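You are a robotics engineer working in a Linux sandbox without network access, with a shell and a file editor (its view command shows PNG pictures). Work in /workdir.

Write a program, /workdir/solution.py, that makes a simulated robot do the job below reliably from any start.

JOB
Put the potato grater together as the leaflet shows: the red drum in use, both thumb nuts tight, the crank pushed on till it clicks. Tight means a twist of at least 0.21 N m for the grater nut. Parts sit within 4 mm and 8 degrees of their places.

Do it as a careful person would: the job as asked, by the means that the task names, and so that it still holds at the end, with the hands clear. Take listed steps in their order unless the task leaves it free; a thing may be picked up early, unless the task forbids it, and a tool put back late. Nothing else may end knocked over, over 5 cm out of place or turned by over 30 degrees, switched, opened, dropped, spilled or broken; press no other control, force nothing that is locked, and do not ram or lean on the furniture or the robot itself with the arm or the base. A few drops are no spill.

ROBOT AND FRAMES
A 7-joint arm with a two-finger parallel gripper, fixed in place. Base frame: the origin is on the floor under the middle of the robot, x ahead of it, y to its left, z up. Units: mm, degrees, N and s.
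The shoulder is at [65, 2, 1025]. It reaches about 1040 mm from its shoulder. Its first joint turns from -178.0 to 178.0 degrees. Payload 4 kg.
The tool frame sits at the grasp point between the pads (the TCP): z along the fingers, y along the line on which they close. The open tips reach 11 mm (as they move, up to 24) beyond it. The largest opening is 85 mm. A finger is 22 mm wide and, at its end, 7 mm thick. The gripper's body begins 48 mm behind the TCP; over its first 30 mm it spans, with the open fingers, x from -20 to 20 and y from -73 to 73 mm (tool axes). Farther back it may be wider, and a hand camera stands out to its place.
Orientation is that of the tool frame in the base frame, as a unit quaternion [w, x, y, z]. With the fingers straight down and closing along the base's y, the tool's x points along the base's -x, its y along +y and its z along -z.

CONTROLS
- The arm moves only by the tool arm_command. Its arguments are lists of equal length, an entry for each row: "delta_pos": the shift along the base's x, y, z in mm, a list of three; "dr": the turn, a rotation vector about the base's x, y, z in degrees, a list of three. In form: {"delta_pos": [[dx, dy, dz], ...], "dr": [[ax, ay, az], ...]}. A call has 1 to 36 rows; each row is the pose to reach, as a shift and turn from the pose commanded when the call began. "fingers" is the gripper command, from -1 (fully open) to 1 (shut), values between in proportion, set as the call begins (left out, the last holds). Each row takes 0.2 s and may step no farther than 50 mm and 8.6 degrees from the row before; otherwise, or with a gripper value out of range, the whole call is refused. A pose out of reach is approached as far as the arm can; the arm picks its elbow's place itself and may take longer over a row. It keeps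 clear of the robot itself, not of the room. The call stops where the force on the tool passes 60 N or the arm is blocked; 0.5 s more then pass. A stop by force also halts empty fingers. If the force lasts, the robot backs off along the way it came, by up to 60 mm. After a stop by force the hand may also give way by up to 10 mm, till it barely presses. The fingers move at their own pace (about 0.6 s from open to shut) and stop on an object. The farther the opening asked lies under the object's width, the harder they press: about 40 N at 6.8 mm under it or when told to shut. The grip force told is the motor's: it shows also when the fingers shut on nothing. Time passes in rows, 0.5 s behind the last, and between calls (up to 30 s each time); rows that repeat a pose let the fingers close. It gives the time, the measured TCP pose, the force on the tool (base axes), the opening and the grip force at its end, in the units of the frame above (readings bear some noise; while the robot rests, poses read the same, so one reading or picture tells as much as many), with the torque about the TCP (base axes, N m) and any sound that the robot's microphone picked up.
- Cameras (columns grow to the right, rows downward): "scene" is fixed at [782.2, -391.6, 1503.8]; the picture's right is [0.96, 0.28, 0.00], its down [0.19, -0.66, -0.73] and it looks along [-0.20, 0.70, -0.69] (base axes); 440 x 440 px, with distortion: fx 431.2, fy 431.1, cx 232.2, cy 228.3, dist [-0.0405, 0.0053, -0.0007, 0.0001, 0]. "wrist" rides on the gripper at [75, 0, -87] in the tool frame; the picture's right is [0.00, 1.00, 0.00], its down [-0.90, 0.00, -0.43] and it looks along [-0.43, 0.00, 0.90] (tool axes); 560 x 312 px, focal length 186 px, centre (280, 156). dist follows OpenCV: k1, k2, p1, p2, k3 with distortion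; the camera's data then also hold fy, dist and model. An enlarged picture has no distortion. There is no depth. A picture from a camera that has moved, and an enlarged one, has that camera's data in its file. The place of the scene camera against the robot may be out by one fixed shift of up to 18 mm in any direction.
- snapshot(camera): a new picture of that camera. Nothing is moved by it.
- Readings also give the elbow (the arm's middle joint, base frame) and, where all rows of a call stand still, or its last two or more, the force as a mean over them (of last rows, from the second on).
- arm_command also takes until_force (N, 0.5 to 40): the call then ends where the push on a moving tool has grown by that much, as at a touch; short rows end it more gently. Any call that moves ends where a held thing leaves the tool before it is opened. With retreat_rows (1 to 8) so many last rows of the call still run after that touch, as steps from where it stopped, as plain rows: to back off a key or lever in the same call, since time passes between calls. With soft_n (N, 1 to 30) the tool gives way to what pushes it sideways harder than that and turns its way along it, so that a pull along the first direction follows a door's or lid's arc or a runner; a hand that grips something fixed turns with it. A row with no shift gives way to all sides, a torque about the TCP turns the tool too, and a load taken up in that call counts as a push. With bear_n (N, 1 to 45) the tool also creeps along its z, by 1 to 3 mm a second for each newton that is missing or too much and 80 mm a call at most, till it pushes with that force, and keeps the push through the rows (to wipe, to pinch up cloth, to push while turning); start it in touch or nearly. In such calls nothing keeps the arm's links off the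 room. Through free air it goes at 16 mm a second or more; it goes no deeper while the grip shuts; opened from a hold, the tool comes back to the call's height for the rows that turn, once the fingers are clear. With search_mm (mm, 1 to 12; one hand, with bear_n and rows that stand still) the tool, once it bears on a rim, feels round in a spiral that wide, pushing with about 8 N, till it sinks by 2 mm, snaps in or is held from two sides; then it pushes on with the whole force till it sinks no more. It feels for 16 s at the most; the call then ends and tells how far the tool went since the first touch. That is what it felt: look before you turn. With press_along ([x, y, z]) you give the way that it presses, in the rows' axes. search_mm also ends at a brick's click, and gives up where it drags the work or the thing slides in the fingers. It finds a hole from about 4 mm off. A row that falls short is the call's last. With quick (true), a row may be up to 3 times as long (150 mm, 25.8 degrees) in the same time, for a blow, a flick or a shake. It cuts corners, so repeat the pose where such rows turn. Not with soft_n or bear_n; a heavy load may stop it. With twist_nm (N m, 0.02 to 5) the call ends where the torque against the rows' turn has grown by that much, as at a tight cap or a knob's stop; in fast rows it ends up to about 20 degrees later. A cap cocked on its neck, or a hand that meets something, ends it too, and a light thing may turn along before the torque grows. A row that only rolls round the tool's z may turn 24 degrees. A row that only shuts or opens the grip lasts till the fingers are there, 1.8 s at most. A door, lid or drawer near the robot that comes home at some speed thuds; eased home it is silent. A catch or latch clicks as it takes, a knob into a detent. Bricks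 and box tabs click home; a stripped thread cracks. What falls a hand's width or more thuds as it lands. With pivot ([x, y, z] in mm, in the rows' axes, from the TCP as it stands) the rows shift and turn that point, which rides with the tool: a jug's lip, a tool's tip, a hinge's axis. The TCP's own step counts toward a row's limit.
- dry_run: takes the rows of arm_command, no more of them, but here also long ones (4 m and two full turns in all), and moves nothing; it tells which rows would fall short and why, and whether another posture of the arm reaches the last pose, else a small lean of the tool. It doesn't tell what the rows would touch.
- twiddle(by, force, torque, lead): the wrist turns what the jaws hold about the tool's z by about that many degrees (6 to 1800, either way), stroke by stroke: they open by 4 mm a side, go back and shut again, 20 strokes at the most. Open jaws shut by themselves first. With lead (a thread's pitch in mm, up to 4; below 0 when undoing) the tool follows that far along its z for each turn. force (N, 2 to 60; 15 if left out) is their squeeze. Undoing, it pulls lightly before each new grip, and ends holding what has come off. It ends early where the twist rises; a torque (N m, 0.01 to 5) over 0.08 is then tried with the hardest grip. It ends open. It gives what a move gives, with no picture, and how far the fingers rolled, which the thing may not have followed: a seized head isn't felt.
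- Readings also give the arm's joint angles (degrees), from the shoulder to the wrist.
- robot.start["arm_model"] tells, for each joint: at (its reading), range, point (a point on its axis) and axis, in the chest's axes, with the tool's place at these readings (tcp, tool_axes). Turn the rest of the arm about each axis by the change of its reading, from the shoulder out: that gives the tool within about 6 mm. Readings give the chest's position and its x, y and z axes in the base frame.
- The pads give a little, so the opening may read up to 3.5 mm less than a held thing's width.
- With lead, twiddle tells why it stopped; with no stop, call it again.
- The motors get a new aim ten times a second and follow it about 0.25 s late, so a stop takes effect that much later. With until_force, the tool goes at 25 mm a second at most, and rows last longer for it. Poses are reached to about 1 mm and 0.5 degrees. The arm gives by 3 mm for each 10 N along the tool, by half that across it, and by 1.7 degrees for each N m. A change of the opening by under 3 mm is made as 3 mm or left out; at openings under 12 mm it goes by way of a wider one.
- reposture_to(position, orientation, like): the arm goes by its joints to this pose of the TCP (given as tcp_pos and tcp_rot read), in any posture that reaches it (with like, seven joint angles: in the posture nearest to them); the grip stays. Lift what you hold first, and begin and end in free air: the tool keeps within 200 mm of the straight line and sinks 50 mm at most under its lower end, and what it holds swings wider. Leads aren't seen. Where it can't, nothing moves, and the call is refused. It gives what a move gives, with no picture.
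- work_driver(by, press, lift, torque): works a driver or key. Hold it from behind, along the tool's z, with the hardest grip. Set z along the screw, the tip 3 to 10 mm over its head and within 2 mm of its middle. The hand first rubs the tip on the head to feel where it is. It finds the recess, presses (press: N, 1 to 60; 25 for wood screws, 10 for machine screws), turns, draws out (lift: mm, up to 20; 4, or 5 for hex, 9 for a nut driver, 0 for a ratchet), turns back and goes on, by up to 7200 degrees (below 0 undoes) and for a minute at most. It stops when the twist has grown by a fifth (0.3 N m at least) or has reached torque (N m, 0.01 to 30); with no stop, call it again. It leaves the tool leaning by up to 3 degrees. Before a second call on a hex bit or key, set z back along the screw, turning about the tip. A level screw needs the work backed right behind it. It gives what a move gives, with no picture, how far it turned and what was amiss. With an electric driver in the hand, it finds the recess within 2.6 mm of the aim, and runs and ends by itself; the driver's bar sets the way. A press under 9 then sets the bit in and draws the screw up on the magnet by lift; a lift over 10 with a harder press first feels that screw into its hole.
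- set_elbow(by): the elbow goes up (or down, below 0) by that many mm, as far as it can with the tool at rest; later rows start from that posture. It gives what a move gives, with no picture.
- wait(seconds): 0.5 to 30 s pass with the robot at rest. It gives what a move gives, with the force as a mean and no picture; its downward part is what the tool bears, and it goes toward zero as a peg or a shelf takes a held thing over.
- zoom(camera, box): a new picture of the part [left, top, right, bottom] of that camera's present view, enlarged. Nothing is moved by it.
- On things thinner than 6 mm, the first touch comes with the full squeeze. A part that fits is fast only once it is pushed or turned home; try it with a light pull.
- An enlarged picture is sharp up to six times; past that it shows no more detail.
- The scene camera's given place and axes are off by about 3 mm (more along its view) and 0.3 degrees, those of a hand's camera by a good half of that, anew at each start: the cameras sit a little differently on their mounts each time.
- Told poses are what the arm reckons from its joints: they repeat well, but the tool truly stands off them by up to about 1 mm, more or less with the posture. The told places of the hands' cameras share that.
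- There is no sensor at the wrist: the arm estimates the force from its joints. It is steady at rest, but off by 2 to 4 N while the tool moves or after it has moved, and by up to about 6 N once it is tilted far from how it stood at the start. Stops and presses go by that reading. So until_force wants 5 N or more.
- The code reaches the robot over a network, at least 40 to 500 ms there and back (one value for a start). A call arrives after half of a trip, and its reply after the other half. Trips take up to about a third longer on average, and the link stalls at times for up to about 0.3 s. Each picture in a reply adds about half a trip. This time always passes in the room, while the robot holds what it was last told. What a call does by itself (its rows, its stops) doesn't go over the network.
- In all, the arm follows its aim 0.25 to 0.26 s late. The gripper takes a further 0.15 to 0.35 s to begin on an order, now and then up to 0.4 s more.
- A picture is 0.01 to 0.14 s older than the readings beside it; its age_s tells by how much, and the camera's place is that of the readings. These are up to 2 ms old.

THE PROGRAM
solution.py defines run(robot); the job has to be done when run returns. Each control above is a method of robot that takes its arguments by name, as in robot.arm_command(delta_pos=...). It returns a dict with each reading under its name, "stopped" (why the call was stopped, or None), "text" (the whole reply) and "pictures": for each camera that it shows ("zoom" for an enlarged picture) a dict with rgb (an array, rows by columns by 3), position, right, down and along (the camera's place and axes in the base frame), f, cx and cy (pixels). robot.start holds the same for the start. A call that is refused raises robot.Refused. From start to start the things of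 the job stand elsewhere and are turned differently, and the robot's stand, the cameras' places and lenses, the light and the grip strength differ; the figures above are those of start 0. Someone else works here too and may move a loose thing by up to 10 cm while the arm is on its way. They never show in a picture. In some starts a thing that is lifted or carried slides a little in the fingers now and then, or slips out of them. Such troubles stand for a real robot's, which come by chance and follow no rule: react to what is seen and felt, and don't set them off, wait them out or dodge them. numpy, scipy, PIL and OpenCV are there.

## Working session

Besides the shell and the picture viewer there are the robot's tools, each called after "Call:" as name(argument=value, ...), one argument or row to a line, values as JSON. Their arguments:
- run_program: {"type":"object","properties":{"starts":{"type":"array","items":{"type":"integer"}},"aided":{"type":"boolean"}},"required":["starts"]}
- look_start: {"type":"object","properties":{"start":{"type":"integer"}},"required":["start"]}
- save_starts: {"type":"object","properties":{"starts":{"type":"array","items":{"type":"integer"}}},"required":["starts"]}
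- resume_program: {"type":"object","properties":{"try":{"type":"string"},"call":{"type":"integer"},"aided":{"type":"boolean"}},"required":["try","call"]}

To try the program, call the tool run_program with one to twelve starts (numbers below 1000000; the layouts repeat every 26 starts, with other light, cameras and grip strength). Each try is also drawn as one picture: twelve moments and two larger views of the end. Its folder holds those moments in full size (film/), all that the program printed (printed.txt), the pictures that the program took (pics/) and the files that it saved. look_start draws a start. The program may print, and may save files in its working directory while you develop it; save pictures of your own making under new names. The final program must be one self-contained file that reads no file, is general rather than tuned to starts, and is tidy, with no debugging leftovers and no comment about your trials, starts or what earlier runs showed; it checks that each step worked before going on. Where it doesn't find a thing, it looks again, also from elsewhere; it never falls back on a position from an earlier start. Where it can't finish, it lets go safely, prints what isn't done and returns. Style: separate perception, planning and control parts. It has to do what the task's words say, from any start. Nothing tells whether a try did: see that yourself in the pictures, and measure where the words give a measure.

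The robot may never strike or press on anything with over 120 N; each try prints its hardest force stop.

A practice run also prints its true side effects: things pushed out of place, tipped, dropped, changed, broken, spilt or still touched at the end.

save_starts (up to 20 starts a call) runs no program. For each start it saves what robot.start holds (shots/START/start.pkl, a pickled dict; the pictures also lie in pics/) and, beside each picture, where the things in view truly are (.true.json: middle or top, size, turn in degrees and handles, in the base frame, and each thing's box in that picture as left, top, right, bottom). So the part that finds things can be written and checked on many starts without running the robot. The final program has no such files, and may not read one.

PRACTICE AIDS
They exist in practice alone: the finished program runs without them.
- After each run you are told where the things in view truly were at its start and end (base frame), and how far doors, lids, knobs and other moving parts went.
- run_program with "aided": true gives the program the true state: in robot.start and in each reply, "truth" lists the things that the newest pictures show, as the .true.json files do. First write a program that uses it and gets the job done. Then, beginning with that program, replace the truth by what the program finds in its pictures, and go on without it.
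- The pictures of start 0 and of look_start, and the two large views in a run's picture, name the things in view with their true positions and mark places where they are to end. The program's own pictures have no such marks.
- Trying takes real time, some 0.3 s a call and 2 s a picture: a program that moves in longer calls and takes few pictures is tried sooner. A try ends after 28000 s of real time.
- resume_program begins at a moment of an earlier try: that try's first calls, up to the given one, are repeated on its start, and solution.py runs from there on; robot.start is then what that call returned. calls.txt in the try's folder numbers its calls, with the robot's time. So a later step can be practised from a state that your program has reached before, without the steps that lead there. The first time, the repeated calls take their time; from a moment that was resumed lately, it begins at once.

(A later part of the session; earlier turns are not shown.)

```bash
cd /workdir && cat src/d_vision.py
```

```text
# ======================================================================================
# Perception
# ======================================================================================

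# Typical looks of each material, once the table top has been balanced to TABLE_TINT.
TABLE_TINT = np.array([110.0, 125.0, 100.0])
PALETTE = {
    TABLE: ((112, 127, 102), (80, 91, 72), (150, 167, 138)),
    WOOD: ((159, 122, 72), (172, 136, 87), (145, 107, 59), (95, 70, 38), (92, 62, 27), (205, 168, 116)),
    GREEN: ((63, 96, 65), (76, 107, 78), (50, 85, 55), (88, 114, 87), (12, 37, 19), (23, 47, 27), (113, 146, 112)),
    BLACK: ((46, 44, 37), (46, 49, 42), (55, 48, 37), (46, 37, 24), (24, 24, 20), (80, 83, 75)),
    WHITE: ((187, 182, 156), (186, 176, 135), (138, 126, 92), (129, 126, 103), (183, 194, 165), (235, 240, 210)),
    RED: ((138, 39, 25), (100, 36, 20), (155, 69, 56), (60, 20, 12), (165, 95, 80)),
    BLUE: ((60, 92, 140), (113, 131, 163), (83, 107, 148), (35, 59, 93), (45, 58, 78)),
    YELLOW: ((190, 146, 26), (156, 118, 17), (209, 169, 75), (190, 180, 90), (196, 154, 49), (99, 72, 14)),
    BRASS: ((122, 93, 21), (153, 118, 38), (106, 68, 17), (207, 214, 113), (110, 65, 7), (205, 178, 74),
            (70, 55, 14), (240, 240, 170), (200, 160, 40)),
    BROWN: ((61, 36, 15), (68, 44, 21), (37, 20, 6)),
}
EDGE_BINS = 8
FREE, FLAT = (10, 10, 10, 20, 20, 20), (10, 10, 3, 0.1, 0.1, 20)
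CUBE_TURNS = Rotation.create_group("O").as_matrix()


def colour_features(rgb):
    total = rgb.sum(-1) + 30
    return np.stack([(rgb[..., 0] - rgb[..., 1]) / total / 0.022, (rgb[..., 2] - rgb[..., 1]) / total / 0.028,
                     np.log(total) / 0.4], axis=-1)


@functools.lru_cache(maxsize=None)
def likeness_table():
    """For each colour, in 64 levels a channel, how much it looks like each material (0 to 1)."""
    levels = np.arange(2.0, 256, 4)
    colours = colour_features(np.stack(np.meshgrid(levels, levels, levels, indexing="ij"), -1).reshape(-1, 3))
    misfit = np.array([cKDTree(colour_features(np.array(PALETTE[c], float))).query(colours)[0] ** 2
                       for c in sorted(PALETTE)])
    likeness = np.exp(-0.4 * (misfit - np.minimum(0.85 * misfit.min(0), 9)))
    return np.vstack([likeness, np.zeros(len(colours))]).astype(np.float32)


def greenish(rgb):
    """Which pixels may show the table top or the base, whatever the cast of the light."""
    rgb = rgb.astype(np.float32) + 1
    green = 2 * rgb[..., 1] / (rgb[..., 0] + rgb[..., 2])
    return (green > 1.07) & (rgb[..., 1] > 0.93 * rgb[..., 0]) & (rgb[..., 1] > 45)


def stitch(tiles):
    """One picture from four enlarged quarters, listed by columns, with their exposures evened out."""
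    a, b, c, d = (tile["rgb"].astype(np.float32) for tile in tiles)

    def step(p, q):
        return np.median((p.sum(-1) + 3) / (q.sum(-1) + 3))

    right = step(a[:, -1], c[:, 0])
    gains = np.array([1, step(a[-1], b[0]), right, right * step(c[-1], d[0])])
    gains /= np.exp(np.log(gains).mean())
    whole = np.hstack([np.vstack([a * gains[0], b * gains[1]]), np.vstack([c * gains[2], d * gains[3]])])
    return dict(tiles[0], rgb=whole.clip(0, 255).astype(np.uint8))


def camera_pose(picture):
    axes = np.c_[picture["right"], picture["down"], picture["along"]]
    return pose(picture["position"], Rotation.from_matrix(axes).as_matrix())


def table_bearing(picture, shoulder):
    """In which direction from the shoulder the table lies, roughly, by the scene camera."""
    rows, columns = np.nonzero(ndimage.binary_opening(greenish(cv2.blur(picture["rgb"], (3, 3))), iterations=2))
    if len(rows) < 50:
        rows, columns = np.array([picture["cy"]]), np.array([picture["cx"]])
    camera = camera_pose(picture)
    rays = np.c_[columns - picture["cx"], rows - picture["cy"], np.full(len(rows), picture["f"])] @ camera[:3, :3].T
    points = camera[:3, 3] + rays * ((shoulder[2] - 280 - camera[2, 3]) / np.minimum(rays[:, 2:], -1e-3)) - shoulder
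    near = np.linalg.norm(points[:, :2], axis=1) < 800
    bearings = np.degrees(np.arctan2(points[:, 1], points[:, 0]))[near if near.any() else slice(None)]
    return float(np.percentile(bearings, (10, 90)).mean())


class Camera:
    """What has been learnt of the wrist camera: its colour balance and how it sits on its mount."""

    def __init__(self):
        self.balance = np.ones(3)
        self.error = np.eye(4)

    def balance_on_table(self, pictures):
        pixels = np.vstack([rgb[::3, ::3][greenish(rgb[::3, ::3])] for rgb in pictures]).astype(float)
        features = colour_features(pixels)[:, :2]
        counts, rows, columns = np.histogram2d(*features.T, bins=60)
        row, column = np.unravel_index(ndimage.gaussian_filter(counts, 1.5).argmax(), counts.shape)
        common = np.linalg.norm(features - (rows[row:row + 2].mean(), columns[column:column + 2].mean()), axis=1) < 0.8
        self.balance = TABLE_TINT / np.median(pixels[common], axis=0)


class View:
    """A picture of the wrist camera, with the pose and the opening of the hand at that time."""

    def __init__(self, picture, tool, opening, camera):
        self.rgb, self.focal = picture["rgb"], picture["f"]
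        self.centre = np.array([picture["cx"] - 0.5, picture["cy"] - 0.5])
        self.height, self.width = self.rgb.shape[:2]
        self.told, self.tool, self.camera = camera_pose(picture), tool, camera
        self.hand = hand_solids(round(opening), whole=False)

    @property
    def pose(self):
        return self.told @ self.camera.error

    @property
    def eye(self):
        return self.pose[:3, 3]

    def project(self, points):
        local = apply(inverse(self.pose), points)
        depth = np.maximum(local[..., 2], 1.0)
        return local[..., :2] / depth[..., None] * self.focal + self.centre, depth

    def rays(self, pixels):
        return np.c_[(pixels - self.centre) / self.focal, np.ones(len(pixels))] @ self.pose[:3, :3].T

    def meets(self, rays, height):
        return self.eye + rays * ((height - self.eye[2]) / np.minimum(rays[:, 2], -1e-3))[:, None]

    def holds(self, pixels, margin=3):
        return ((pixels > margin) & (pixels < (self.width - 1 - margin, self.height - 1 - margin))).all(-1)

    def tones(self):
        return cv2.GaussianBlur(np.sqrt((self.rgb * self.camera.balance).astype(np.float32) + 4), (0, 0), 0.8)

    def codes(self):
        """Each pixel's column in the likeness table."""
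        levels = ((self.tones ** 2 - 4).clip(0, 255) // 4).astype(np.int32)
        return (levels[..., 0] * 64 + levels[..., 1]) * 64 + levels[..., 2]

    def likeness(self, colour):
        return likeness_table()[colour][self.codes]

    def edges(self):
        """Rows, columns and directions (radians) of the edge pixels."""
        smooth = cv2.GaussianBlur(self.tones, (0, 0), 0.8)
        dx, dy = (cv2.Sobel(smooth, cv2.CV_32F, *order) * (1000 / 8) for order in ((1, 0), (0, 1)))
        strongest = (dx * dx + dy * dy).argmax(2)[..., None]
        dx, dy = (np.take_along_axis(d, strongest, 2)[..., 0] for d in (dx, dy))
        rows, columns = np.nonzero(cv2.Canny(dx.astype(np.int16), dy.astype(np.int16), 65, 130, L2gradient=True))
        return rows, columns, np.arctan2(dy[rows, columns], dx[rows, columns]) + np.pi / 2

    def edge_distances(self):
        """For each of some directions, every pixel's distance from an edge that runs about that way."""
        rows, columns, directions = self.edges
        maps = []
        for k in range(EDGE_BINS):
            near = np.abs(np.sin(directions - np.pi * k / EDGE_BINS)) < 0.33
            free = np.ones((self.height, self.width), np.uint8)
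            free[rows[near], columns[near]] = 0
            maps.append((2 * cv2.distanceTransform(free, cv2.DIST_L2, 3)).clip(0, 255).astype(np.uint8))
        return np.array(maps).reshape(EDGE_BINS, -1)

    def paint(self, canvas, body, where, margin, lowest=-np.inf):
        """Draws the depths of a body's solids, where they are nearer than what the canvas has."""
        for hull in body.hulls:
            corners = apply(where, hull.points[hull.vertices])
            pixels, depth = self.project(corners)
            if corners[:, 2].max() < lowest or depth.min() < 15:
                continue
            pixels = pixels.clip(-9000, 9000).round().astype(np.int32)
            left, top = np.maximum(pixels.min(0) - margin, 0)
            right, bottom = np.maximum(pixels.max(0) + margin + 1, 0)
            part = canvas[top:bottom, left:right]
            if part.size:
                outline, mask = cv2.convexHull(pixels) - (left, top), np.zeros(part.shape, np.uint8)
                cv2.fillConvexPoly(mask, outline.astype(np.int32), 1)
                cv2.polylines(mask, [outline.astype(np.int32)], True, 1, 2 * margin + 1)
                np.minimum(part, depth.mean(), out=part, where=mask > 0)

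    def depths(self, things, lowest):
        """A rough depth picture of the hand and of those solids of the things that reach above a height."""
        canvas = np.full((self.height, self.width), np.inf, np.float32)
        self.paint(canvas, self.hand, self.tool, round(self.focal / 60))
        for thing in things:
            self.paint(canvas, thing.shape, thing.pose, 2, lowest)
        canvas[[0, -1]] = canvas[:, [0, -1]] = 0
        return canvas

    def shows(self, points, screens):
        """Which points are in the picture and hidden neither by the hand nor by one of the screens."""
        seen, eye = self.holds(self.project(points)[0]), self.eye
        for body, where, slack in [(self.hand, self.tool, 1.0)] + [(t.shape, t.pose, -0.3) for t in screens]:
            index = np.flatnonzero(seen)
            toward = eye - points[index]
            middle = apply(where, body.middle) - points[index]
            share = np.clip(np.sum(middle * toward, axis=1) / np.sum(toward ** 2, axis=1), 0, 1)
            near = np.linalg.norm(middle - share[:, None] * toward, axis=1) < body.radius + 2
            if near.any():
                back = inverse(where)
                lifted = points[index[near]] + (0 if slack > 0 else 2) * unit(toward[near])
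                seen[index[near]] = ~body.hides(apply(back, lifted), apply(back, eye), slack)
        return seen

    def match(self, shape, where, screens, span, slip):
        """Seeks the edges of a shape up to span mm to each side. Gives, for each edge point in sight,
        its place, the way in which moving it counts, how far it has to go (mm), the edge's strength
        (0 to 1), the size of a pixel there and the length of edge that it stands for."""
        at, along, length = shape.seen_edges(apply(inverse(where), self.eye), 400)
        at, along = apply(where, at), along @ where[:3, :3].T
        seen = self.shows(at, screens)
        at, along, length = at[seen], along[seen], length[seen]
        if len(at) < 6:
            return None
        pixels, depth = self.project(at + slip)
        run = unit(self.project(at + slip + 0.2 * along)[0] - pixels)
        normal = np.c_[-run[:, 1], run[:, 0]]
        pixel_size = depth / self.focal
        reach = max(2.5, span / np.median(pixel_size))
        pace = 0.5 if reach < 8 else 1.0
        steps = np.arange(-np.ceil(reach / pace) - 2, np.ceil(reach / pace) + 3) * pace
        line = pixels[:, None] + normal[:, None] * steps[None, :, None]
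        profile = sum(cv2.remap(self.tones, (line + k * run[:, None]).astype(np.float32), None, cv2.INTER_LINEAR,
                                borderMode=cv2.BORDER_REPLICATE) for k in (-2, 0, 2)) / 3
        slope = np.linalg.norm(profile[:, 2:] - profile[:, :-2], axis=2) / (2 * pace)
        before, here, after = slope[:, :-2], slope[:, 1:-1], slope[:, 2:]
        steps = steps[2:-2]
        merit = np.where((here >= after) & (here > before), np.sqrt(np.minimum(here, 0.8)), 0)
        best = np.arange(len(at)), (merit * np.exp(-0.8 * (steps / reach) ** 2)).argmax(1)
        bend = np.minimum(before[best] - 2 * here[best] + after[best], -1e-6)
        offset = steps[best[1]] + pace * np.clip((before[best] - after[best]) / (2 * bend), -1, 1)
        strength = np.clip((here[best] - 0.05) / 0.25, 0, 1) * (merit[best] > 0)
        sideways = -np.sum(normal * (pixels - self.centre), axis=1) / self.focal
        return at, np.c_[normal, sideways] @ self.pose[:3, :3].T, offset * pixel_size, strength, pixel_size, length

    def colour_match(self, shape, where, screens):
        """How well each seen point of the skin has its colour."""
        at, colours = shape.seen_skin(apply(inverse(where), self.eye), 120)
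        at, colours = apply(where, at[colours != STEEL]), colours[colours != STEEL]
        seen = self.shows(at, screens)
        columns, rows = self.project(at[seen])[0].round().astype(int).T
        return likeness_table()[colours[seen], self.codes[rows, columns]]


@dataclass
class Fit:
    """A pose, the shares of its edges and skin that the pictures bear out, and its edges in sight (radii a view)."""
    pose: np.ndarray
    edges: float
    colour: float
    shown: float

    @property
    def quality(self):
        return (0.65 * self.edges + 0.35 * self.colour) * min(1.0, self.shown / 2) ** 0.5

    @property
    def evidence(self):
        """For choosing between poses: edges that are there count for one, missing ones against it."""
        return max(self.edges - 0.42, 0.01) * self.shown ** 0.8 * (0.15 + self.colour)


def refine(shape, start, views, screens, span=3.0, give=FREE, camera=None):
    """Fits a shape's pose to the edges in the views. give: how far the start may be off (mm, degrees).
    Each view may slip a little, as its told pose is not exact. With camera, the mount is fitted too."""
    where, count = start, 12 + 2 * len(views)
    mount_give = np.array([1.5, 1.5, 1.5, 0.35, 0.35, 0.35]) if camera else np.full(6, 1e-4)
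    stiffness = np.r_[give, mount_give, np.full(count - 12, 0.5 if len(views) > 1 else 1e-4)] ** -2.0
    state = np.zeros(count)
    if camera:
        state[6:12] = np.r_[camera.error[:3, 3], rotvec(camera.error[:3, :3])]
    spans = [span * 0.65 ** k for k in range(max(2, int(np.log(span / 0.6) / 0.43)) + 1)]
    for span in spans + [spans[-1]] * 2:
        middle, rows, found = apply(where, shape.middle), [], []
        for k, view in enumerate(views):
            axes, own = view.pose[:3, :3], slice(12 + 2 * k, 14 + 2 * k)
            match = view.match(shape, where, screens, span, axes[:, :2] @ state[own])
            if match:
                at, way = match[:2]
                row = np.zeros((len(at), count))
                row[:, :6] = np.c_[way, np.radians(np.cross(at - middle, way))]
                row[:, 6:12] = -np.c_[way @ axes, np.radians(np.cross(at - view.eye, way) @ axes)]
                row[:, own] = way @ axes[:, :2]
                rows.append(row)
                found.append(np.c_[match[2:]])
        if not rows:
            return Fit(where, 0.0, 0.0, 0.0)
        rows, (offset, strength, pixel, length) = np.vstack(rows), np.vstack(found).T
        noise, step = np.hypot(0.7 * pixel, 0.15), np.zeros(count)
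        for _ in range(5):
            rest = (offset - rows @ step) / np.maximum(noise, span / 3)
            weight = strength / (1 + rest ** 2) ** 2 / (2.5 * noise) ** 2
            step = np.linalg.solve(rows.T @ (rows * weight[:, None]) + np.diag(stiffness),
                                   rows.T @ (weight * offset) - stiffness * state)
        state += step
        where = shifted(turned(where, from_rotvec(step[3:6]), middle), step[:3])
        if camera:
            camera.error = pose(state[6:9], from_rotvec(state[9:12]))
    borne = np.sqrt(strength) * np.exp(-0.5 * ((offset - rows @ step) / (1.3 * noise)) ** 2)
    colours = np.concatenate([view.colour_match(shape, where, screens) for view in views])
    return Fit(where, borne @ length / length.sum(), colours.sum() / (len(colours) + 1),
               length.sum() / shape.radius / len(found) ** 0.7)


class Search:
    """Seeks a kind of thing in some views by trying many poses and breeding the best of them.
    A pose is kept as a rotation and the place of the shape's middle."""

    def __init__(self, kind, views, known, table, heights):
        """heights: the least and the most that its lowest point may lie above the table."""
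        self.kind, self.shape, self.views, self.known = kind, kind.shape, views, known
        self.table, self.heights, self.flat = table, heights, len(kind.rests) == 1
        self.screens = [thing for thing in known if thing.shape.radius < 250]
        self.depths = [view.depths(self.screens, table + 17) for view in views]
        self.tinted = self.shape.skin_at[self.shape.skin_colour == kind.colour] - self.shape.middle
        self.random = np.random.default_rng(len(views) + len(known))

    def scores(self, rots, places, blur):
        """How well each pose fits, from 0 to 1; edges count up to blur mm off."""
        points, along, colours = self.shape.sketches
        points, split = points - self.shape.middle.astype(np.float32)[:, None], Shape.SKETCH_EDGES
        sums = np.zeros((4, len(rots)))
        for view, depths in zip(self.views, self.depths):
            pixels, depth = view.project(places)
            index = np.flatnonzero(view.holds(pixels, -0.7 * self.shape.radius * view.focal / np.median(depth)) & (depth > 40))
            for chunk in np.array_split(index, len(index) // 2000 + 1):
                back = inverse(view.pose)
                rot, at = (back[:3, :3] @ rots[chunk]).astype(np.float32), apply(back, places[chunk]).astype(np.float32)
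                side = ((at[:, None] @ rot)[:, 0] @ Shape.SIDES.T).argmin(1)
                local, run = rot @ points[side] + at[..., None], rot @ along[side]
                z = np.maximum(local[:, 2], 1)
                x, y = local[:, 0] / z, local[:, 1] / z
                column = (x * view.focal + (view.centre[0] + 0.5)).clip(0, view.width - 1).astype(np.int32)
                row = (y * view.focal + (view.centre[1] + 0.5)).clip(0, view.height - 1).astype(np.int32)
                pixel = row * view.width + column
                seen = depths.ravel()[pixel] > z - 8
                angle = np.arctan2(run[:, 1] - y[:, :split] * run[:, 2], run[:, 0] - x[:, :split] * run[:, 2])
                bins = (angle * (EDGE_BINS / np.pi) + (EDGE_BINS + 0.5)).astype(np.int32) % EDGE_BINS
                reach = 2 * (blur * view.focal / z[:, :split] + 1)
                edges = np.maximum(1 - view.edge_distances[bins, pixel[:, :split]] / reach, 0)
                tinted = seen[:, split:] & (colours[side] != STEEL)
                likeness = likeness_table()[colours[side], view.codes.ravel()[pixel[:, split:]]]
                sums[:, chunk] += ((edges * seen[:, :split]).sum(1), seen[:, :split].sum(1),
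                                   (likeness * tinted).sum(1), tinted.sum(1))
        return sums[0] / (sums[1] + 0.4 * split) * (0.3 + 0.7 * sums[2] / (sums[3] + 2))

    def orientations(self, count):
        """Random orientations: most of them near the ways in which it can rest, the first way most often."""
        rests = np.array([turn_between(up, Z) for up in self.kind.rests])
        pick = self.random.integers(0, len(rests), count) * (self.random.random(count) < 0.6)
        lean = self.random.normal(size=(count, 3)) * self.random.choice((0, 0, 8, 15, 30), (count, 1)) * (not self.flat)
        yaw = np.outer(self.random.uniform(0, 360, count), Z)
        return (Rotation.from_rotvec(lean, degrees=True) * Rotation.from_rotvec(yaw, degrees=True)).as_matrix() @ rests[pick]

    def settle(self, rots, places):
        """Keeps the poses within the heights."""
        under = (rots[:, 2] @ (self.shape.corners - self.shape.middle).T).min(1)
        places[:, 2] = np.clip(places[:, 2], *(self.table + height - under for height in self.heights))
        return rots, places

    def seeds(self, count, allowed):
        """Poses that put a bit of its skin on a pixel of its colour, beside an edge that no known thing explains."""
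        rots, places = [], []
        for view in self.views:
            free = np.isinf(view.depths(self.known, self.table + 17))
            edgy = view.edge_distances.min(0).reshape(free.shape) < 2 * (2 + view.focal / 150)
            votes = np.cumsum((view.likeness(self.kind.colour) ** 2 * (free & edgy)).ravel(), dtype=float)
            if votes[-1] < 20:
                continue
            pixel = np.searchsorted(votes, self.random.uniform(0, votes[-1], 6 * count // len(self.views)))
            rays = view.rays(np.c_[pixel % view.width, pixel // view.width])
            rays = rays[allowed(view.meets(rays, self.table + 20))][:count // len(self.views)]
            n = len(rays)
            if n < 20:
                continue
            rot = self.orientations(n)
            spot = (rot @ self.tinted[self.random.integers(0, len(self.tinted), n), :, None])[..., 0]
            under = (rot[:, 2] @ (self.shape.corners - self.shape.middle).T).min(1)
            floor = self.random.choice((0, BOARD_TOP), n) * (not self.flat)
            floor = np.where(self.random.random(n) < 0.6, floor, self.random.uniform(*self.heights, n))
            place = view.meets(rays, self.table + floor - under + spot[:, 2]) - spot
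            near = allowed(place) & (np.linalg.norm(place - view.eye, axis=1) < 900)
            rots.append(rot[near])
            places.append(place[near])
        return np.vstack(rots + [np.zeros((0, 3, 3))]), np.vstack(places + [np.zeros((0, 3))])

    def seeds_about(self, guess, spread, count):
        """Poses around a guess."""
        rots = np.where(self.random.random((count, 1, 1)) < 0.5, guess[:3, :3], self.orientations(count))
        return self.vary(rots, np.tile(apply(guess, self.shape.middle), (count, 1)), spread)

    def look_alikes(self, rots, places):
        """The poses turned by all quarter turns about the middle of their coloured part."""
        turns = CUBE_TURNS[CUBE_TURNS[:, 2, 2] > 0.9] if self.flat else CUBE_TURNS
        pivot = (self.tinted.min(0) + self.tinted.max(0)) / 2
        others = rots[:, None] @ turns
        return self.settle(others.reshape(-1, 3, 3), ((places + rots @ pivot)[:, None] - others @ pivot).reshape(-1, 3))

    def vary(self, rots, places, size):
        count = len(rots)
        scale = size * self.random.choice((0.35, 1.0), (count, 1))
        spin = self.random.normal(size=(count, 3)) * scale * np.degrees(1.3 / self.shape.radius)
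        shift = self.random.normal(size=(count, 3)) * scale * (1, 1, 0.6)
        spin[:, :2] *= (self.random.random((count, 1)) < 0.6) & (not self.flat)
        return self.settle(Rotation.from_rotvec(spin, degrees=True).as_matrix() @ rots, places + shift)

    def distinct(self, rots, places, scores, count, per_cell):
        """The best poses, but only so many for one place and one way up."""
        order = np.argsort(-scores)[:40 * count]
        cell = max(20, self.shape.radius / 2)
        up = np.round(rots[order, 2] * 1.2)
        up = np.c_[np.abs(up[:, :2]) * bool(self.kind.spin), up[:, 2]] if self.kind.spin != 1 else np.round(rots[order, 0] * 1.2)
        taken, keep = {}, []
        for index, key in zip(order, map(tuple, np.c_[np.round(places[order, :2] / cell), up])):
            taken[key] = taken.get(key, 0) + 1
            if taken[key] <= per_cell:
                keep.append(index)
        return rots[keep[:count]], places[keep[:count]], scores[keep[:count]]

    def breed(self, rots, places):
        blur = np.clip(self.shape.radius / 7, 3.5, 14)
        scores = self.scores(rots, places, blur)
        rounds = ((240, 6, 16), (160, 5, 20), (100, 4, 24), (70, 3, 30), (50, 2, 40), (36, 2, 50), (24, 1, 60), (16, 1, 60))
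        for number, (count, per_cell, brood) in enumerate(rounds):
            rots, places, _ = self.distinct(rots, places, scores, count, per_cell)
            if number in (3, 6):
                alike = self.look_alikes(rots[:2], places[:2])
                rots, places = np.vstack([rots, alike[0]]), np.vstack([places, alike[1]])
            count = len(rots)
            young = self.vary(np.repeat(rots, brood, axis=0), np.repeat(places, brood, axis=0), 0.7 * blur)
            young[0][::brood], young[1][::brood] = rots, places
            blur = max(0.82 * blur, 1.5)
            scores = self.scores(*young, blur)
            best = scores.reshape(count, brood).argmax(1) + np.arange(count) * brood
            rots, places, scores = young[0][best], young[1][best], scores[best]
        return self.distinct(rots, places, scores, 8, 1)

    def clashes(self, where):
        """Whether it would lie well inside a known thing."""
        points = apply(where, self.shape.skin_at[:300])
        inner = apply(where, self.shape.middle + 0.7 * (self.shape.skin_at[:300] - self.shape.middle))
        return any(max((t.shape.gap(apply(inverse(t.pose), p)) < -1).mean() for p in (points, inner)) > 0.25
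                   for t in self.known if np.linalg.norm(t.middle - points[0]) < t.shape.radius + 2 * self.shape.radius)

    def best(self, rots, places):
        """The best fit that comes of some seeds, or None."""
        if not len(rots):
            return None
        rots, places, scores = self.breed(rots, places)
        give = FLAT if self.flat else FREE
        starts = [pose(at - rot @ self.shape.middle, rot) for rot, at in zip(rots[scores > 0.6 * scores[0]], places)]
        fits = [refine(self.shape, start, self.views, self.screens, 2.5, give) for start in starts]
        return max((fit for fit in fits if not self.clashes(fit.pose)), default=None,
                   key=lambda fit: fit.evidence * (1 + 0.08 * (fit.pose[2, :3] @ self.kind.rests[0] > 0.8)))
```

```bash
cd /workdir && cat src/e_scene.py src/g_arm.py
```

```text
class Scene:
    """What is known of the table and of the things on it."""

    FOUND = 0.56
    ON_TOP, ANYWHERE = (-3, DECK + 3), (-3, 200)

    def __init__(self):
        self.camera = Camera()
        self.table, self.rim = None, None
        self.things = [Thing(name, kind) for name, kind in make_kinds().items()
                       for _ in range(2 if name in ("plate", "block", "nut") else 1)]
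        self.base = self.things[0]
        self.fitted = {}

    def named(self, name):
        return [thing for thing in self.things if thing.name == name]

    def others(self, *left_out):
        return [thing for thing in self.things if thing.pose is not None and thing not in left_out]

    def screens(self, *left_out):
        return [thing for thing in self.others(*left_out) if thing.name != "leaflet"]

    def inside_rim(self, points):
        """How far the points lie within the table's rim."""
        return -(points[:, :2] @ self.rim[:, :2].T + self.rim[:, 2]).max(1)

    def find_table(self, views):
        """The table's height is that at which the views agree best on where its colour is."""
        middle = np.mean([view.eye[:2] for view in views], axis=0)
        axis = np.arange(-900, 900, 8.0)
        cells = np.stack(np.meshgrid(middle[0] + axis, middle[1] + axis, indexing="ij"), -1).reshape(-1, 2)
        maps = [np.where(np.isinf(view.depths([], 0)), cv2.blur(view.likeness(TABLE), (5, 5)), np.nan) for view in views]

        def from_above(height):
            layers = []
            for view, likeness in zip(views, maps):
                pixels, depth = view.project(np.c_[cells, np.full(len(cells), height)])
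                columns, rows = pixels.clip(0, (view.width - 1, view.height - 1)).astype(int).T
                layers.append(np.where(depth < 800, likeness[rows, columns], np.nan))
            seen = ~np.isnan(layers)
            layers, count = np.nan_to_num(layers), seen.sum(0)
            mean = layers.sum(0) / np.maximum(count, 1)
            return mean, np.sum(seen * (layers - mean) ** 2) / np.sum(layers[:, count > 1])

        heights = views[0].eye[2] - np.arange(280, 600, 10.0)
        self.table = min(heights, key=lambda height: from_above(height)[1])
        top = ndimage.binary_opening((from_above(self.table)[0] > 0.6).reshape(len(axis), -1), iterations=2)
        labels, _ = ndimage.label(ndimage.binary_dilation(top, iterations=8))
        sizes = np.bincount(labels[top])
        self.rim = ConvexHull(cells[(top & (sizes[labels] > 0.15 * sizes.max())).ravel()]).equations

    def put(self, thing, where):
        """Notes a thing's pose; what is fitted to the base moves with it."""
        if thing is self.base and thing.pose is not None:
            for part in self.fitted.values():
                part.pose = where @ inverse(thing.pose) @ part.pose
        if not thing.kind.spin:
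            level = np.cross(Z, where[:3, 2]) if abs(where[2, 2]) < 0.999 else self.base.pose[:3, 0]
            across = unit(np.cross(where[:3, 2], level))
            where = pose(where[:3, 3], np.c_[np.cross(across, where[:3, 2]), across, where[:3, 2]])
        thing.pose = where

    def accept(self, thing, fit):
        good = fit is not None and fit.quality > self.FOUND
        if good:
            self.put(thing, fit.pose)
        return good

    def search(self, thing, views, heights):
        return Search(thing.kind, views, self.others(thing), self.table, heights)

    def find(self, thing, views, heights=ON_TOP, beyond_rim=20):
        """Seeks a thing all over the views."""
        search = self.search(thing, views, (-3, 3) if len(thing.kind.rests) == 1 else heights)
        beyond_rim += 100 * (thing.kind.colour in (RED, BLUE, YELLOW))
        return self.accept(thing, search.best(*search.seeds(40000, lambda at: self.inside_rim(at) > -beyond_rim)))

    def find_near(self, thing, views, guess, spread=6.0):
        """Seeks a thing about a guess, in any orientation."""
        lowest = apply(guess, thing.shape.corners)[:, 2].min() - self.table
        search = self.search(thing, views, (-3, lowest + 30))
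        return self.accept(thing, search.best(*search.seeds_about(guess, spread, 4000)))

    def fit(self, thing, views, span=3.0, give=None):
        give = give or (FLAT if len(thing.kind.rests) == 1 else FREE)
        return refine(thing.shape, thing.pose, views, self.screens(thing), span, give)

    def find_base(self, views):
        search = self.search(self.base, views, (-20, 15))
        found = self.accept(self.base, search.best(*search.seeds(40000, lambda at: self.inside_rim(at) > 0)))
        if found:
            self.table = self.base.pose[2, 3]
        return found

    def calibrate(self, views):
        """Learns how the camera sits, and the table's height, from views of the base from several sides."""
        self.put(self.base, refine(self.base.shape, self.base.pose, views, self.screens(self.base), 4,
                                   (10, 10, 10, 0.1, 0.1, 5), self.camera).pose)
        self.table = self.base.pose[2, 3]

    def find_missing(self, views, heights=ON_TOP):
        for thing in self.things:
            if thing.pose is None:
                self.find(thing, views, heights)

    def review(self, views, *left_out):
        """Checks the loose things that the views show well, and seeks those that are not where they were."""
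        gone = []
        for thing in self.others(self.base, *left_out, *self.fitted.values()):
            spots = apply(thing.pose, thing.shape.skin_at[:60])
            if thing.name == "leaflet" or max(view.shows(spots, self.screens(thing)).mean() for view in views) < 0.5:
                continue
            fit = self.fit(thing, views, give=(3, 3, 2, 0.1, 0.1, 3) if len(thing.kind.rests) == 1 else (3, 3, 3, 5, 5, 5))
            if not self.accept(thing, fit) and fit.quality < 0.5 and fit.shown > 3:
                gone.append(thing)
        return gone

    def clearance(self, body, where, things, enough):
        """How near a body comes to the table and to the things, up to enough."""
        vertices = apply(where, body.vertices)
        least, back = min(enough, vertices[:, 2].min() - self.table), inverse(where)
        for thing in things:
            shape, relative = thing.shape, back @ thing.pose
            if least < -3 or body.gap(apply(relative, shape.middle)[None])[0] > shape.radius + least:
                continue
            for one, points in ((body, apply(relative, shape.wire)), (shape, apply(inverse(relative), body.vertices))):
                margin = max(least, 0)
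                points = points[((points > one.low - margin) & (points < one.high + margin)).all(1)]
                if len(points):
                    least = min(least, one.gap(points).min())
        return float(least)
# ======================================================================================
# Control
# ======================================================================================

class Setback(Exception):
    """A step did not go as planned; it can be tried again after a new look."""


class Arm:
    """The robot's calls, in terms of tool poses."""

    def __init__(self, robot, start):
        self.robot = robot
        self.note(start)
        picture = start["pictures"]["wrist"]
        self.mount = inverse(self.tool) @ camera_pose(picture)
        self.focal, self.centre = picture["f"], np.array([picture["cx"], picture["cy"]])
        self.frame = np.array(picture["rgb"].shape[1::-1], float)

    def note(self, reply):
        self.reply, self.opening = reply, float(np.clip(reply["width"], 0, 85))
        self.tool = pose(reply["tcp_pos"], Rotation.from_quat(np.roll(reply["tcp_rot"], -1)).as_matrix())
        return reply["stopped"] if "stopped" in reply else None

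    def call(self, name, **arguments):
        """Makes a call and gives why it was stopped, if it was."""
        try:
            return self.note(getattr(self.robot, name)(**arguments))
        except self.robot.Refused as refusal:
            raise Setback(f"{name} was refused: {refusal}") from refusal

    def follow(self, tools, **options):
        rows = [self.tool]
        for tool in tools:
            rows += straight(rows[-1], tool, 48, 8.4)
        for part in np.array_split(np.array(rows[1:]), (len(rows) - 2) // 34 + 1):
            stopped = self.call("arm_command", delta_pos=(part[:, :3, 3] - self.tool[:3, 3]).tolist(),
                                dr=[rotvec(row[:3, :3] @ self.tool[:3, :3].T).tolist() for row in part], **options)
            if stopped:
                return stopped
        return None

    def line(self, tool, pace=20.0, **options):
        return self.follow(straight(self.tool, tool, pace, pace / 4) + [tool], **options)

    def stay(self, rows=1, **options):
        return self.call("arm_command", delta_pos=[[0, 0, 0]] * rows, dr=[[0, 0, 0]] * rows, **options)

    def open_to(self, width):
        self.stay(fingers=float(np.clip(1 - width / 42.5, -1, 1)))

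    def enlarged(self, corner, size):
        corner = np.clip(corner, 0, self.frame - size)
        reply = self.robot.zoom(camera="wrist", box=[*corner.tolist(), *(corner + size).tolist()])
        return reply["pictures"]["zoom"]

    def picture_of(self, points):
        """An enlarged picture that holds the points."""
        local = apply(inverse(self.tool @ self.mount), points)
        pixels = np.clip(local[:, :2] / np.maximum(local[:, 2:], 20) * self.focal + self.centre, 0, self.frame)
        size = self.frame * np.clip(((pixels.max(0) - pixels.min(0)) / self.frame).max(), 1 / 6, 1)
        return self.enlarged((pixels.min(0) + pixels.max(0) - size) / 2, size)

    def wide_picture(self):
        """A sharp picture of all that the camera sees beyond the fingers."""
        size = self.frame * 3 / 8
        return stitch([self.enlarged(np.array([left, top]), size)
                       for left in (self.frame[0] / 2 - size[0], self.frame[0] / 2) for top in (0, size[1])])
```

```bash
cd /workdir && cat src/f_plan.py
```

```text
# ======================================================================================
# Planning
# ======================================================================================

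DOWN = np.diag([-1.0, 1.0, -1.0])


def ramp(value, fine, limit):
    """0 while a value is fine, 1 at its limit, and without end beyond."""
    share = np.maximum((value - fine) / (limit - fine), 0)
    return np.where(share > 1, np.inf, share ** 2)


class Kinematics:
    """The arm with its elbow up. A posture lists azimuth, shoulder, elbow and the three wrist angles."""

    def __init__(self, start):
        model = start["arm_model"]
        points = np.array(model["point"], float)
        self.shoulder = np.r_[points[0, :2], points[1, 2]] + start["chest position"]
        self.upper, self.fore, self.hand = (np.linalg.norm(a - b) for a, b in (
            (points[1], points[3]), (points[3], points[5]), (points[5], model["tcp"])))
        self.longest = self.upper + self.fore - 9

    def polar(self, point):
        return float(np.linalg.norm(point[:2] - self.shoulder[:2])), heading(point - self.shoulder)

    def postures(self, tools):
        """The postures for some tool poses, and the wrist's distances from the shoulder."""
        wrist = tools[:, :3, 3] - self.hand * tools[:, :3, 2] - self.shoulder
        reach = np.linalg.norm(wrist, axis=1)
        azimuth = np.arctan2(wrist[:, 1], wrist[:, 0])
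        elbow = np.arccos(np.clip((reach ** 2 - self.upper ** 2 - self.fore ** 2) / (2 * self.upper * self.fore), -1, 1))
        shoulder = np.arccos(wrist[:, 2] / reach) - np.arctan2(self.fore * np.sin(elbow), self.upper + self.fore * np.cos(elbow))
        forearm = Rotation.from_euler("ZY", np.c_[azimuth, shoulder + elbow]).as_matrix()
        rest = forearm.transpose(0, 2, 1) @ tools[:, :3, :3]
        return np.degrees(np.c_[azimuth, shoulder, elbow, np.arctan2(rest[:, 1, 2], rest[:, 0, 2]),
                                np.arccos(rest[:, 2, 2].clip(-1, 1)), np.arctan2(-rest[:, 2, 1], rest[:, 2, 0])]), reach

    def posture(self, tool):
        return self.postures(tool[None])[0][0]

    def tool(self, posture):
        azimuth, shoulder, elbow, twist, bend, roll = posture
        upper = turn(Z, azimuth) @ turn(Y, shoulder)
        fore = upper @ turn(Y, elbow)
        hand = fore @ turn(Z, twist) @ turn(Y, bend) @ turn(Z, roll + 180)
        return pose(self.shoulder + self.upper * upper[:, 2] + self.fore * fore[:, 2] + self.hand * hand[:, 2], hand)

    def joints(self, tool):
        """The readings of the seven joints in that posture."""
        azimuth, shoulder, elbow, twist, bend, roll = self.posture(tool)
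        return [azimuth, shoulder, 0.0, elbow, -twist, bend, -roll]

    def strain(self, tools):
        """How awkward some tool poses are: 0 if easy, without end if out of reach."""
        postures, reach = self.postures(tools)
        _, _, elbow, twist, bend, roll = postures.T
        return (3 * ramp(reach, self.longest - 30, self.longest) + 3 * ramp(elbow, 130, 141) + 3 * ramp(-bend, -28, -10)
                + 2 * ramp(bend, 95, 111) + 2 * ramp(abs(twist), 50, 115) + 3 * ramp(abs(roll), 105, 155))

    def within_reach(self, tool):
        """The pose, moved on the level towards or away from the shoulder if the arm needs that."""
        wrist = tool[:3, 3] - self.hand * tool[:3, 2] - self.shoulder
        out = np.linalg.norm(wrist[:2])
        most = np.sqrt(max((self.longest - 4) ** 2 - wrist[2] ** 2, 0))
        return shifted(tool, np.r_[wrist[:2], 0] * (np.clip(out, 270, most) / out - 1))


def blend(a, b, share):
    return pose(a[:3, 3] + share * (b[:3, 3] - a[:3, 3]), from_rotvec(share * rotvec(b[:3, :3] @ a[:3, :3].T)) @ a[:3, :3])


def straight(a, b, mm, degrees=8.0):
    """Evenly spaced poses from just after a to b."""
    count = int(np.ceil(max(np.linalg.norm(b[:3, 3] - a[:3, 3]) / mm, turn_size(a, b) / degrees, 1e-6)))
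    return [blend(a, b, (k + 1) / count) for k in range(count)]


@dataclass(eq=False)
class Move:
    """Taking a thing at one tool pose, with the fingers opened so far, and putting it in a seat."""
    pick: np.ndarray
    opening: float
    hold: Hold
    seat: Seat
    goal: np.ndarray
    cost: float


class Planner:
    BACK_OFF = 45.0
    RELEASE = 8.0

    def __init__(self, scene, kinematics):
        self.scene, self.kinematics = scene, kinematics

    def ease(self, tools, lean_cost):
        """The cost of some poses for taking or putting, before looking at what is in the way."""
        lean = np.degrees(np.arccos(np.clip(-tools[:, 2, 2], -1, 1)))
        backed = tools.copy()
        backed[:, :3, 3] -= self.BACK_OFF * tools[:, :3, 2]
        return (self.kinematics.strain(tools) + 0.3 * self.kinematics.strain(backed)
                + lean_cost * ramp(lean, 0, 66))

    def hand_room(self, tool, opening, things, backs=(0.0,), way=None):
        way = tool[:3, 2] if way is None else way
        room = 7.0
        for back in backs:
            room = self.scene.clearance(hand_solids(round(opening)), shifted(tool, -back * way), things, room)
            if room < 1:
                break
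        return room

    @staticmethod
    def squeeze_cost(room):
        return float(4 * ramp(-room, -7, -1.2))

    def pick_cost(self, thing, tool, hold, things):
        """The cost of what is near the hand as it comes, closes and lifts, and the opening to come with."""
        room = self.hand_room(tool, hold.width, things, (0, 15, 35), -Z)
        best = (np.inf, None)
        for extra, cost in ((18, 0.0), (12, 0.6), (8, 1.5)) if room > 1.2 else ():
            opening = min(max(hold.width + extra, 16), 85)
            if self.hand_room(tool, opening, [thing], (0, 12, 25)) > 1.2:
                near = min(room, self.hand_room(tool, opening, things, (0, 12, 25, self.BACK_OFF)))
                best = min(best, (cost + self.squeeze_cost(near), opening), key=lambda option: option[0])
                if near >= room:
                    break
        return best

    def put_cost(self, tool, hold, seat, things):
        room = self.hand_room(tool, hold.width, things, (0, 12, 25, 50), seat.way)
        if room > 1.2:
            room = min(room, self.hand_room(tool, hold.width + self.RELEASE, things, (0, 12, 25, self.BACK_OFF)) + 1)
        return self.squeeze_cost(room)

    def goals(self, kind, seat):
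        """The poses that count as being in a seat."""
        if seat.name == "crank":
            return [(seat.pose @ pose(rot=turn(Z, a)), abs(a) / 90) for a in range(-90, 91, 15)]
        return [(seat.pose @ twin, 0.0) for twin in kind.twins]

    def direct(self, thing, seat, start=None, limit=np.inf, ignored=(), picks=None):
        """The cheapest way to take a thing and put it in a seat in one go, if it costs less than the limit."""
        kind, start = thing.kind, thing.pose if start is None else start
        things, picks = self.scene.others(thing, *ignored), {} if picks is None else picks
        stand_in = Thing(thing.name, kind, start)
        holds = [hold for hold in kind.holds if self.suits(hold, seat)]
        tools = np.array([hold.tool for hold in holds])
        goals, extras = zip(*self.goals(kind, seat))
        takes = np.array([start @ twin for twin in kind.twins])[None] @ tools[:, None]
        puts = np.array(goals)[None] @ tools[:, None]
        take_ease = self.ease(takes.reshape(-1, 4, 4), 6).reshape(len(holds), -1)
        put_ease = self.ease(puts.reshape(-1, 4, 4), 10 if seat.engage else 6).reshape(len(holds), -1) + extras
        floor = take_ease.min(1) + put_ease.min(1) + [hold.cost for hold in holds]
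        best = None
        for h in np.argsort(floor):
            if floor[h] >= limit:
                break
            hold = holds[h]
            if hold not in picks:
                picks[hold] = self.cheapest(take_ease[h], lambda k: self.pick_cost(stand_in, takes[h, k], hold, things))
            take_cost, take, opening = picks[hold]
            if hold.cost + take_cost + put_ease[h].min() >= limit:
                continue
            put_cost, put, _ = self.cheapest(put_ease[h], lambda k: (self.put_cost(puts[h, k], hold, seat, things), None))
            if hold.cost + take_cost + put_cost < limit:
                limit = hold.cost + take_cost + put_cost
                best = Move(takes[h, take], opening, hold, seat, goals[put], limit)
        return best

    @staticmethod
    def cheapest(ease, further):
        """The least sum of a known cost and a further one that is worked out only where it may matter."""
        best = (np.inf, None, None)
        for k in np.argsort(ease):
            if ease[k] >= best[0] - 0.05:
                break
            cost, detail = further(k)
            if ease[k] + cost < best[0]:
                best = (ease[k] + cost, k, detail)
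        return best

    @staticmethod
    def suits(hold, seat):
        """A nut is turned by the wrist, so the tool has to lie along its axis."""
        return seat.name != "nut" or hold.tool[2, 2] < -0.999

    def free_spots(self, thing, count):
        """Level places near the arm's easy reach with room to put a thing down."""
        scene, shoulder = self.scene, self.kinematics.shoulder
        grid = np.array([shoulder + turn(Z, azimuth) @ (out, 0, 0)
                         for out in range(380, 690, 15) for azimuth in np.arange(-180, 180, 1.5)])
        grid = grid[scene.inside_rim(grid) > 40]
        grid[:, 2], edge = scene.table, scene.inside_rim(grid) - 25
        for board in scene.others():
            if board.name.endswith("board") or board is scene.base:
                inside = (board.shape.high[:2] - np.abs(apply(inverse(board.pose), grid)[:, :2])).min(1)
                grid[inside > 0, 2] += BOARD_TOP
                edge = np.minimum(edge, -inside if board is scene.base else np.abs(inside))
        points = np.vstack([apply(other.pose, np.vstack([other.shape.wire, other.shape.skin_at]))
                            for other in scene.others(thing)])
        away = cKDTree(points[points[:, 2] > scene.table + BOARD_TOP + 3, :2]).query(grid[:, :2])[0]
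        merit = np.where(edge > 0.85 * thing.shape.radius + 4, np.minimum(away, 90 + 0.1 * away), 0)
        merit = merit - np.abs(np.linalg.norm(grid[:, :2] - shoulder[:2], axis=1) - 530) / 12
        spots = []
        while len(spots) < count and merit.max() > thing.shape.radius + 3:
            spots.append(grid[merit.argmax()])
            merit[np.linalg.norm(grid - spots[-1], axis=1) < 90] = 0
        return spots

    def stands(self, thing):
        """Seats in which a thing can be put by: a drum in a socket or in the cradle, others on a free spot."""
        if thing.name.endswith("drum"):
            seats = [Seat("socket", pose((*at, 12)), 22).on(board)
                     for board in self.scene.named("socket board") if board.pose is not None for at in SPARE_SOCKETS]
            seats += [Seat("cradle", pose(CRADLE, turn(Z, yaw) @ LYING) @ pose(-58 * Z)).on(board)
                      for board in self.scene.named("parts board") if board.pose is not None for yaw in (0, 180)]
            loose = [other for other in self.scene.others(thing) if not other.name.endswith("board")]
            return [seat for seat in seats if self.scene.clearance(thing.shape, seat.pose, loose, 6) >= 6]
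        seats = []
        for spot, up in itertools.product(self.free_spots(thing, 2), thing.kind.rests):
            if thing.name in ("plate", "brush") and up is not X:
                continue
            upright = turn_between(up, Z)
            steps = 1 if up[2] and not thing.kind.spin else 6 if up[2] and thing.kind.spin == 2 else 12
            for yaw in 30 * np.arange(steps):
                rot = turn(Z, yaw) @ upright
                middle = rot @ thing.shape.middle
                seats.append(Seat("spot", pose(spot - (*middle[:2], (thing.shape.corners @ rot[2]).min()), rot)))
        return seats

    def next_move(self, thing, seat):
        """The move that puts a thing in its seat, or else the one that puts it by for a better grip."""
        detour, picks = 7.0, {}
        best = self.direct(thing, seat, picks=picks)
        total = best.cost if best else np.inf
        astray = angle_between(thing.pose[2, :3], seat.pose[2, :3])
        for stand in self.stands(thing) if total > detour + 1 else ():
            first = self.direct(thing, stand, limit=total - detour, picks=picks)
            if first is None:
                continue
            second = self.direct(thing, seat, start=stand.pose, limit=total - detour - first.cost)
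            left = angle_between(stand.pose[2, :3], seat.pose[2, :3])
            rest = second.cost if second else 100 + left if left < astray - 30 else np.inf
            if first.cost + detour + rest < total:
                best, total = first, first.cost + detour + rest
        return best

    def room_along(self, tools, opening, held, enough):
        """The least room for the hand, and for what it holds, along some tool poses."""
        things = self.scene.others(held[0] if held else None)
        for tool in tools:
            enough = self.scene.clearance(hand_solids(round(opening)), tool, things, enough)
            if held:
                enough = self.scene.clearance(held[0].shape, tool @ held[1], things, enough)
        return enough

    def swing(self, a, b):
        """Tool poses from a to b along which the joints turn evenly, at a pace that swells and fades."""
        first, last = self.kinematics.posture(a), self.kinematics.posture(b)
        shares = np.linspace(0, 1, 25)
        tools = [self.kinematics.tool(first + share * (last - first)) for share in shares]
        rows = np.cumsum([0] + [max(np.linalg.norm(p[:3, 3] - q[:3, 3]) / 42, turn_size(p, q) / 7.4, 1e-6)
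                                for p, q in zip(tools, tools[1:])])
        paces = np.r_[0.4, np.ones(int(rows[-1])), 0.4]
        marks = np.interp(np.cumsum(paces) / paces.sum() * rows[-1], rows, shares)
        return [self.kinematics.tool(first + share * (last - first)) for share in marks[:-1]] + [b]

    def route(self, a, b, opening, held=None):
        """Tool poses from a to b: up, across and down, as low as leaves room. held: a thing and its pose in the tool."""
        ends = self.room_along([a, b], opening, held, 28)
        far = np.linalg.norm(a[:3, 3] - b[:3, 3]) > 60 or turn_size(a, b) > 20
        best = (-np.inf, None)
        for rise in (0, 25, 50, 80, 110, 145, 185, 230, 280):
            level = min(a[2, 3], b[2, 3]) + rise
            over_a, over_b = (self.kinematics.within_reach(shifted(end, (level - end[2, 3]) * Z))
                              if level > end[2, 3] + 3 else end for end in (a, b))
            up = straight(a, over_a, 30) + [over_a] if over_a is not a else []
            down = [over_b] + straight(over_b, b, 30) if over_b is not b else []
            across = self.swing(over_a, over_b)
            between = [blend(p, q, 0.5) for p, q in zip([over_a] + across, across)]
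            wanted = 28 if far else min(ends - 1, 12)
            merit = min(self.room_along(across[:-1] + between, opening, held, wanted) - wanted,
                        4 * (self.room_along(up + down, opening, held, 6) - min(ends - 1, 6)))
            if merit > best[0] + 2:
                best = (merit, up + across + down)
            if merit >= 0:
                return up + across + down
        return best[1]

    def clear_distance(self, thing, goal, seat, least):
        """How far before its goal a thing has to be to have good room, there and above."""
        things = self.scene.others(thing)
        tight = [back for back in np.arange(least, 150, 6) if seat.way[2] < -0.5 or back == least
                 if self.scene.clearance(thing.shape, shifted(goal, -back * seat.way), things, 12) < 12]
        return max(tight) + 6 if tight else least

    def calibration_poses(self, mount, target, start):
        """Tool poses that look at a point from the left and from the right, upright and leaning."""
        azimuth, tools = self.kinematics.polar(target)[1], []
        first = np.sign(self.kinematics.posture(start)[5]) or 1
        for yaw, lean in ((100, 0), (100, 25), (0, 0), (-100, 25), (-100, 0)):
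            options = []
            for less, distance in itertools.product((0, 20, 40), (260, 300)):
                rot = turn(Z, azimuth + 180 - first * np.sign(yaw) * (abs(yaw) - less)) @ turn(Y, lean) @ DOWN
                ray = unit((-0.5, 0, 1)) if not lean else unit((-1, 0, 1))
                options.append(pose(target - rot @ (mount[:3, 3] + distance * ray), rot))
            free = [tool for tool, strain in zip(options, self.kinematics.strain(np.array(options)))
                    if strain < 3 and self.room_along([tool], 85, None, 35) >= 35]
            tools += free[:1]
        return tools

    def viewpoints(self, mount, target, radius, start, opening, left_out=(), count=2):
        """Tool poses, fingers down, from which the camera sees a ball well and from different sides."""
        things = [thing for thing in self.scene.screens(*left_out) if not thing.name.endswith("board")]
        azimuth, distance = self.kinematics.polar(target)[1], max(215, 2.2 * radius)
        tools, costs = [], []
        for yaw, ahead, aside, scale in itertools.product(range(-120, 121, 30), (22, 38), (-0.6, -0.3, 0, 0.3, 0.6), (1, 1.3, 1.7)):
            rot = turn(Z, azimuth + 180 + yaw) @ DOWN
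            ray = unit((-np.sin(np.radians(ahead)), aside, np.cos(np.radians(ahead))))
            if ahead > 30 or abs(aside) < 0.1:
                tools.append(pose(target - rot @ (mount[:3, 3] + scale * distance * ray), rot))
                costs.append(5 * (scale - 1) + abs(aside))
        tools = np.array(tools)
        eyes = (tools @ mount)[:, :3, 3]
        postures = self.kinematics.postures(tools)[0]
        costs = np.array(costs) + self.kinematics.strain(tools)
        spots = target + 0.6 * radius * spread_directions(14) * (1, 1, 0.4)
        chosen, here = [], self.kinematics.posture(start)

        def hindrance(k):
            if self.room_along([tools[k]], opening, None, 35) < 35:
                return np.inf, None
            hidden = hand_solids(round(opening), False).hides(apply(inverse(tools[k]), spots), mount[:3, 3])
            for thing in things:
                back = inverse(thing.pose)
                hidden |= thing.shape.hides(apply(back, spots + 0.5 * radius * unit(eyes[k] - spots)), apply(back, eyes[k]))
            return 6 * hidden.mean(), None

        for _ in range(count):
            travel = np.abs(postures - here).max(1) / 60
            k = self.cheapest(costs + travel, hindrance)[1]
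            if k is None:
                break
            chosen.append(tools[k])
            here = postures[k]
            apart = np.degrees(np.arccos(np.clip(unit(eyes - target) @ unit(eyes[k] - target), -1, 1)))
            costs = costs + 8 * np.maximum(1 - apart / 42, 0)
        return chosen
```

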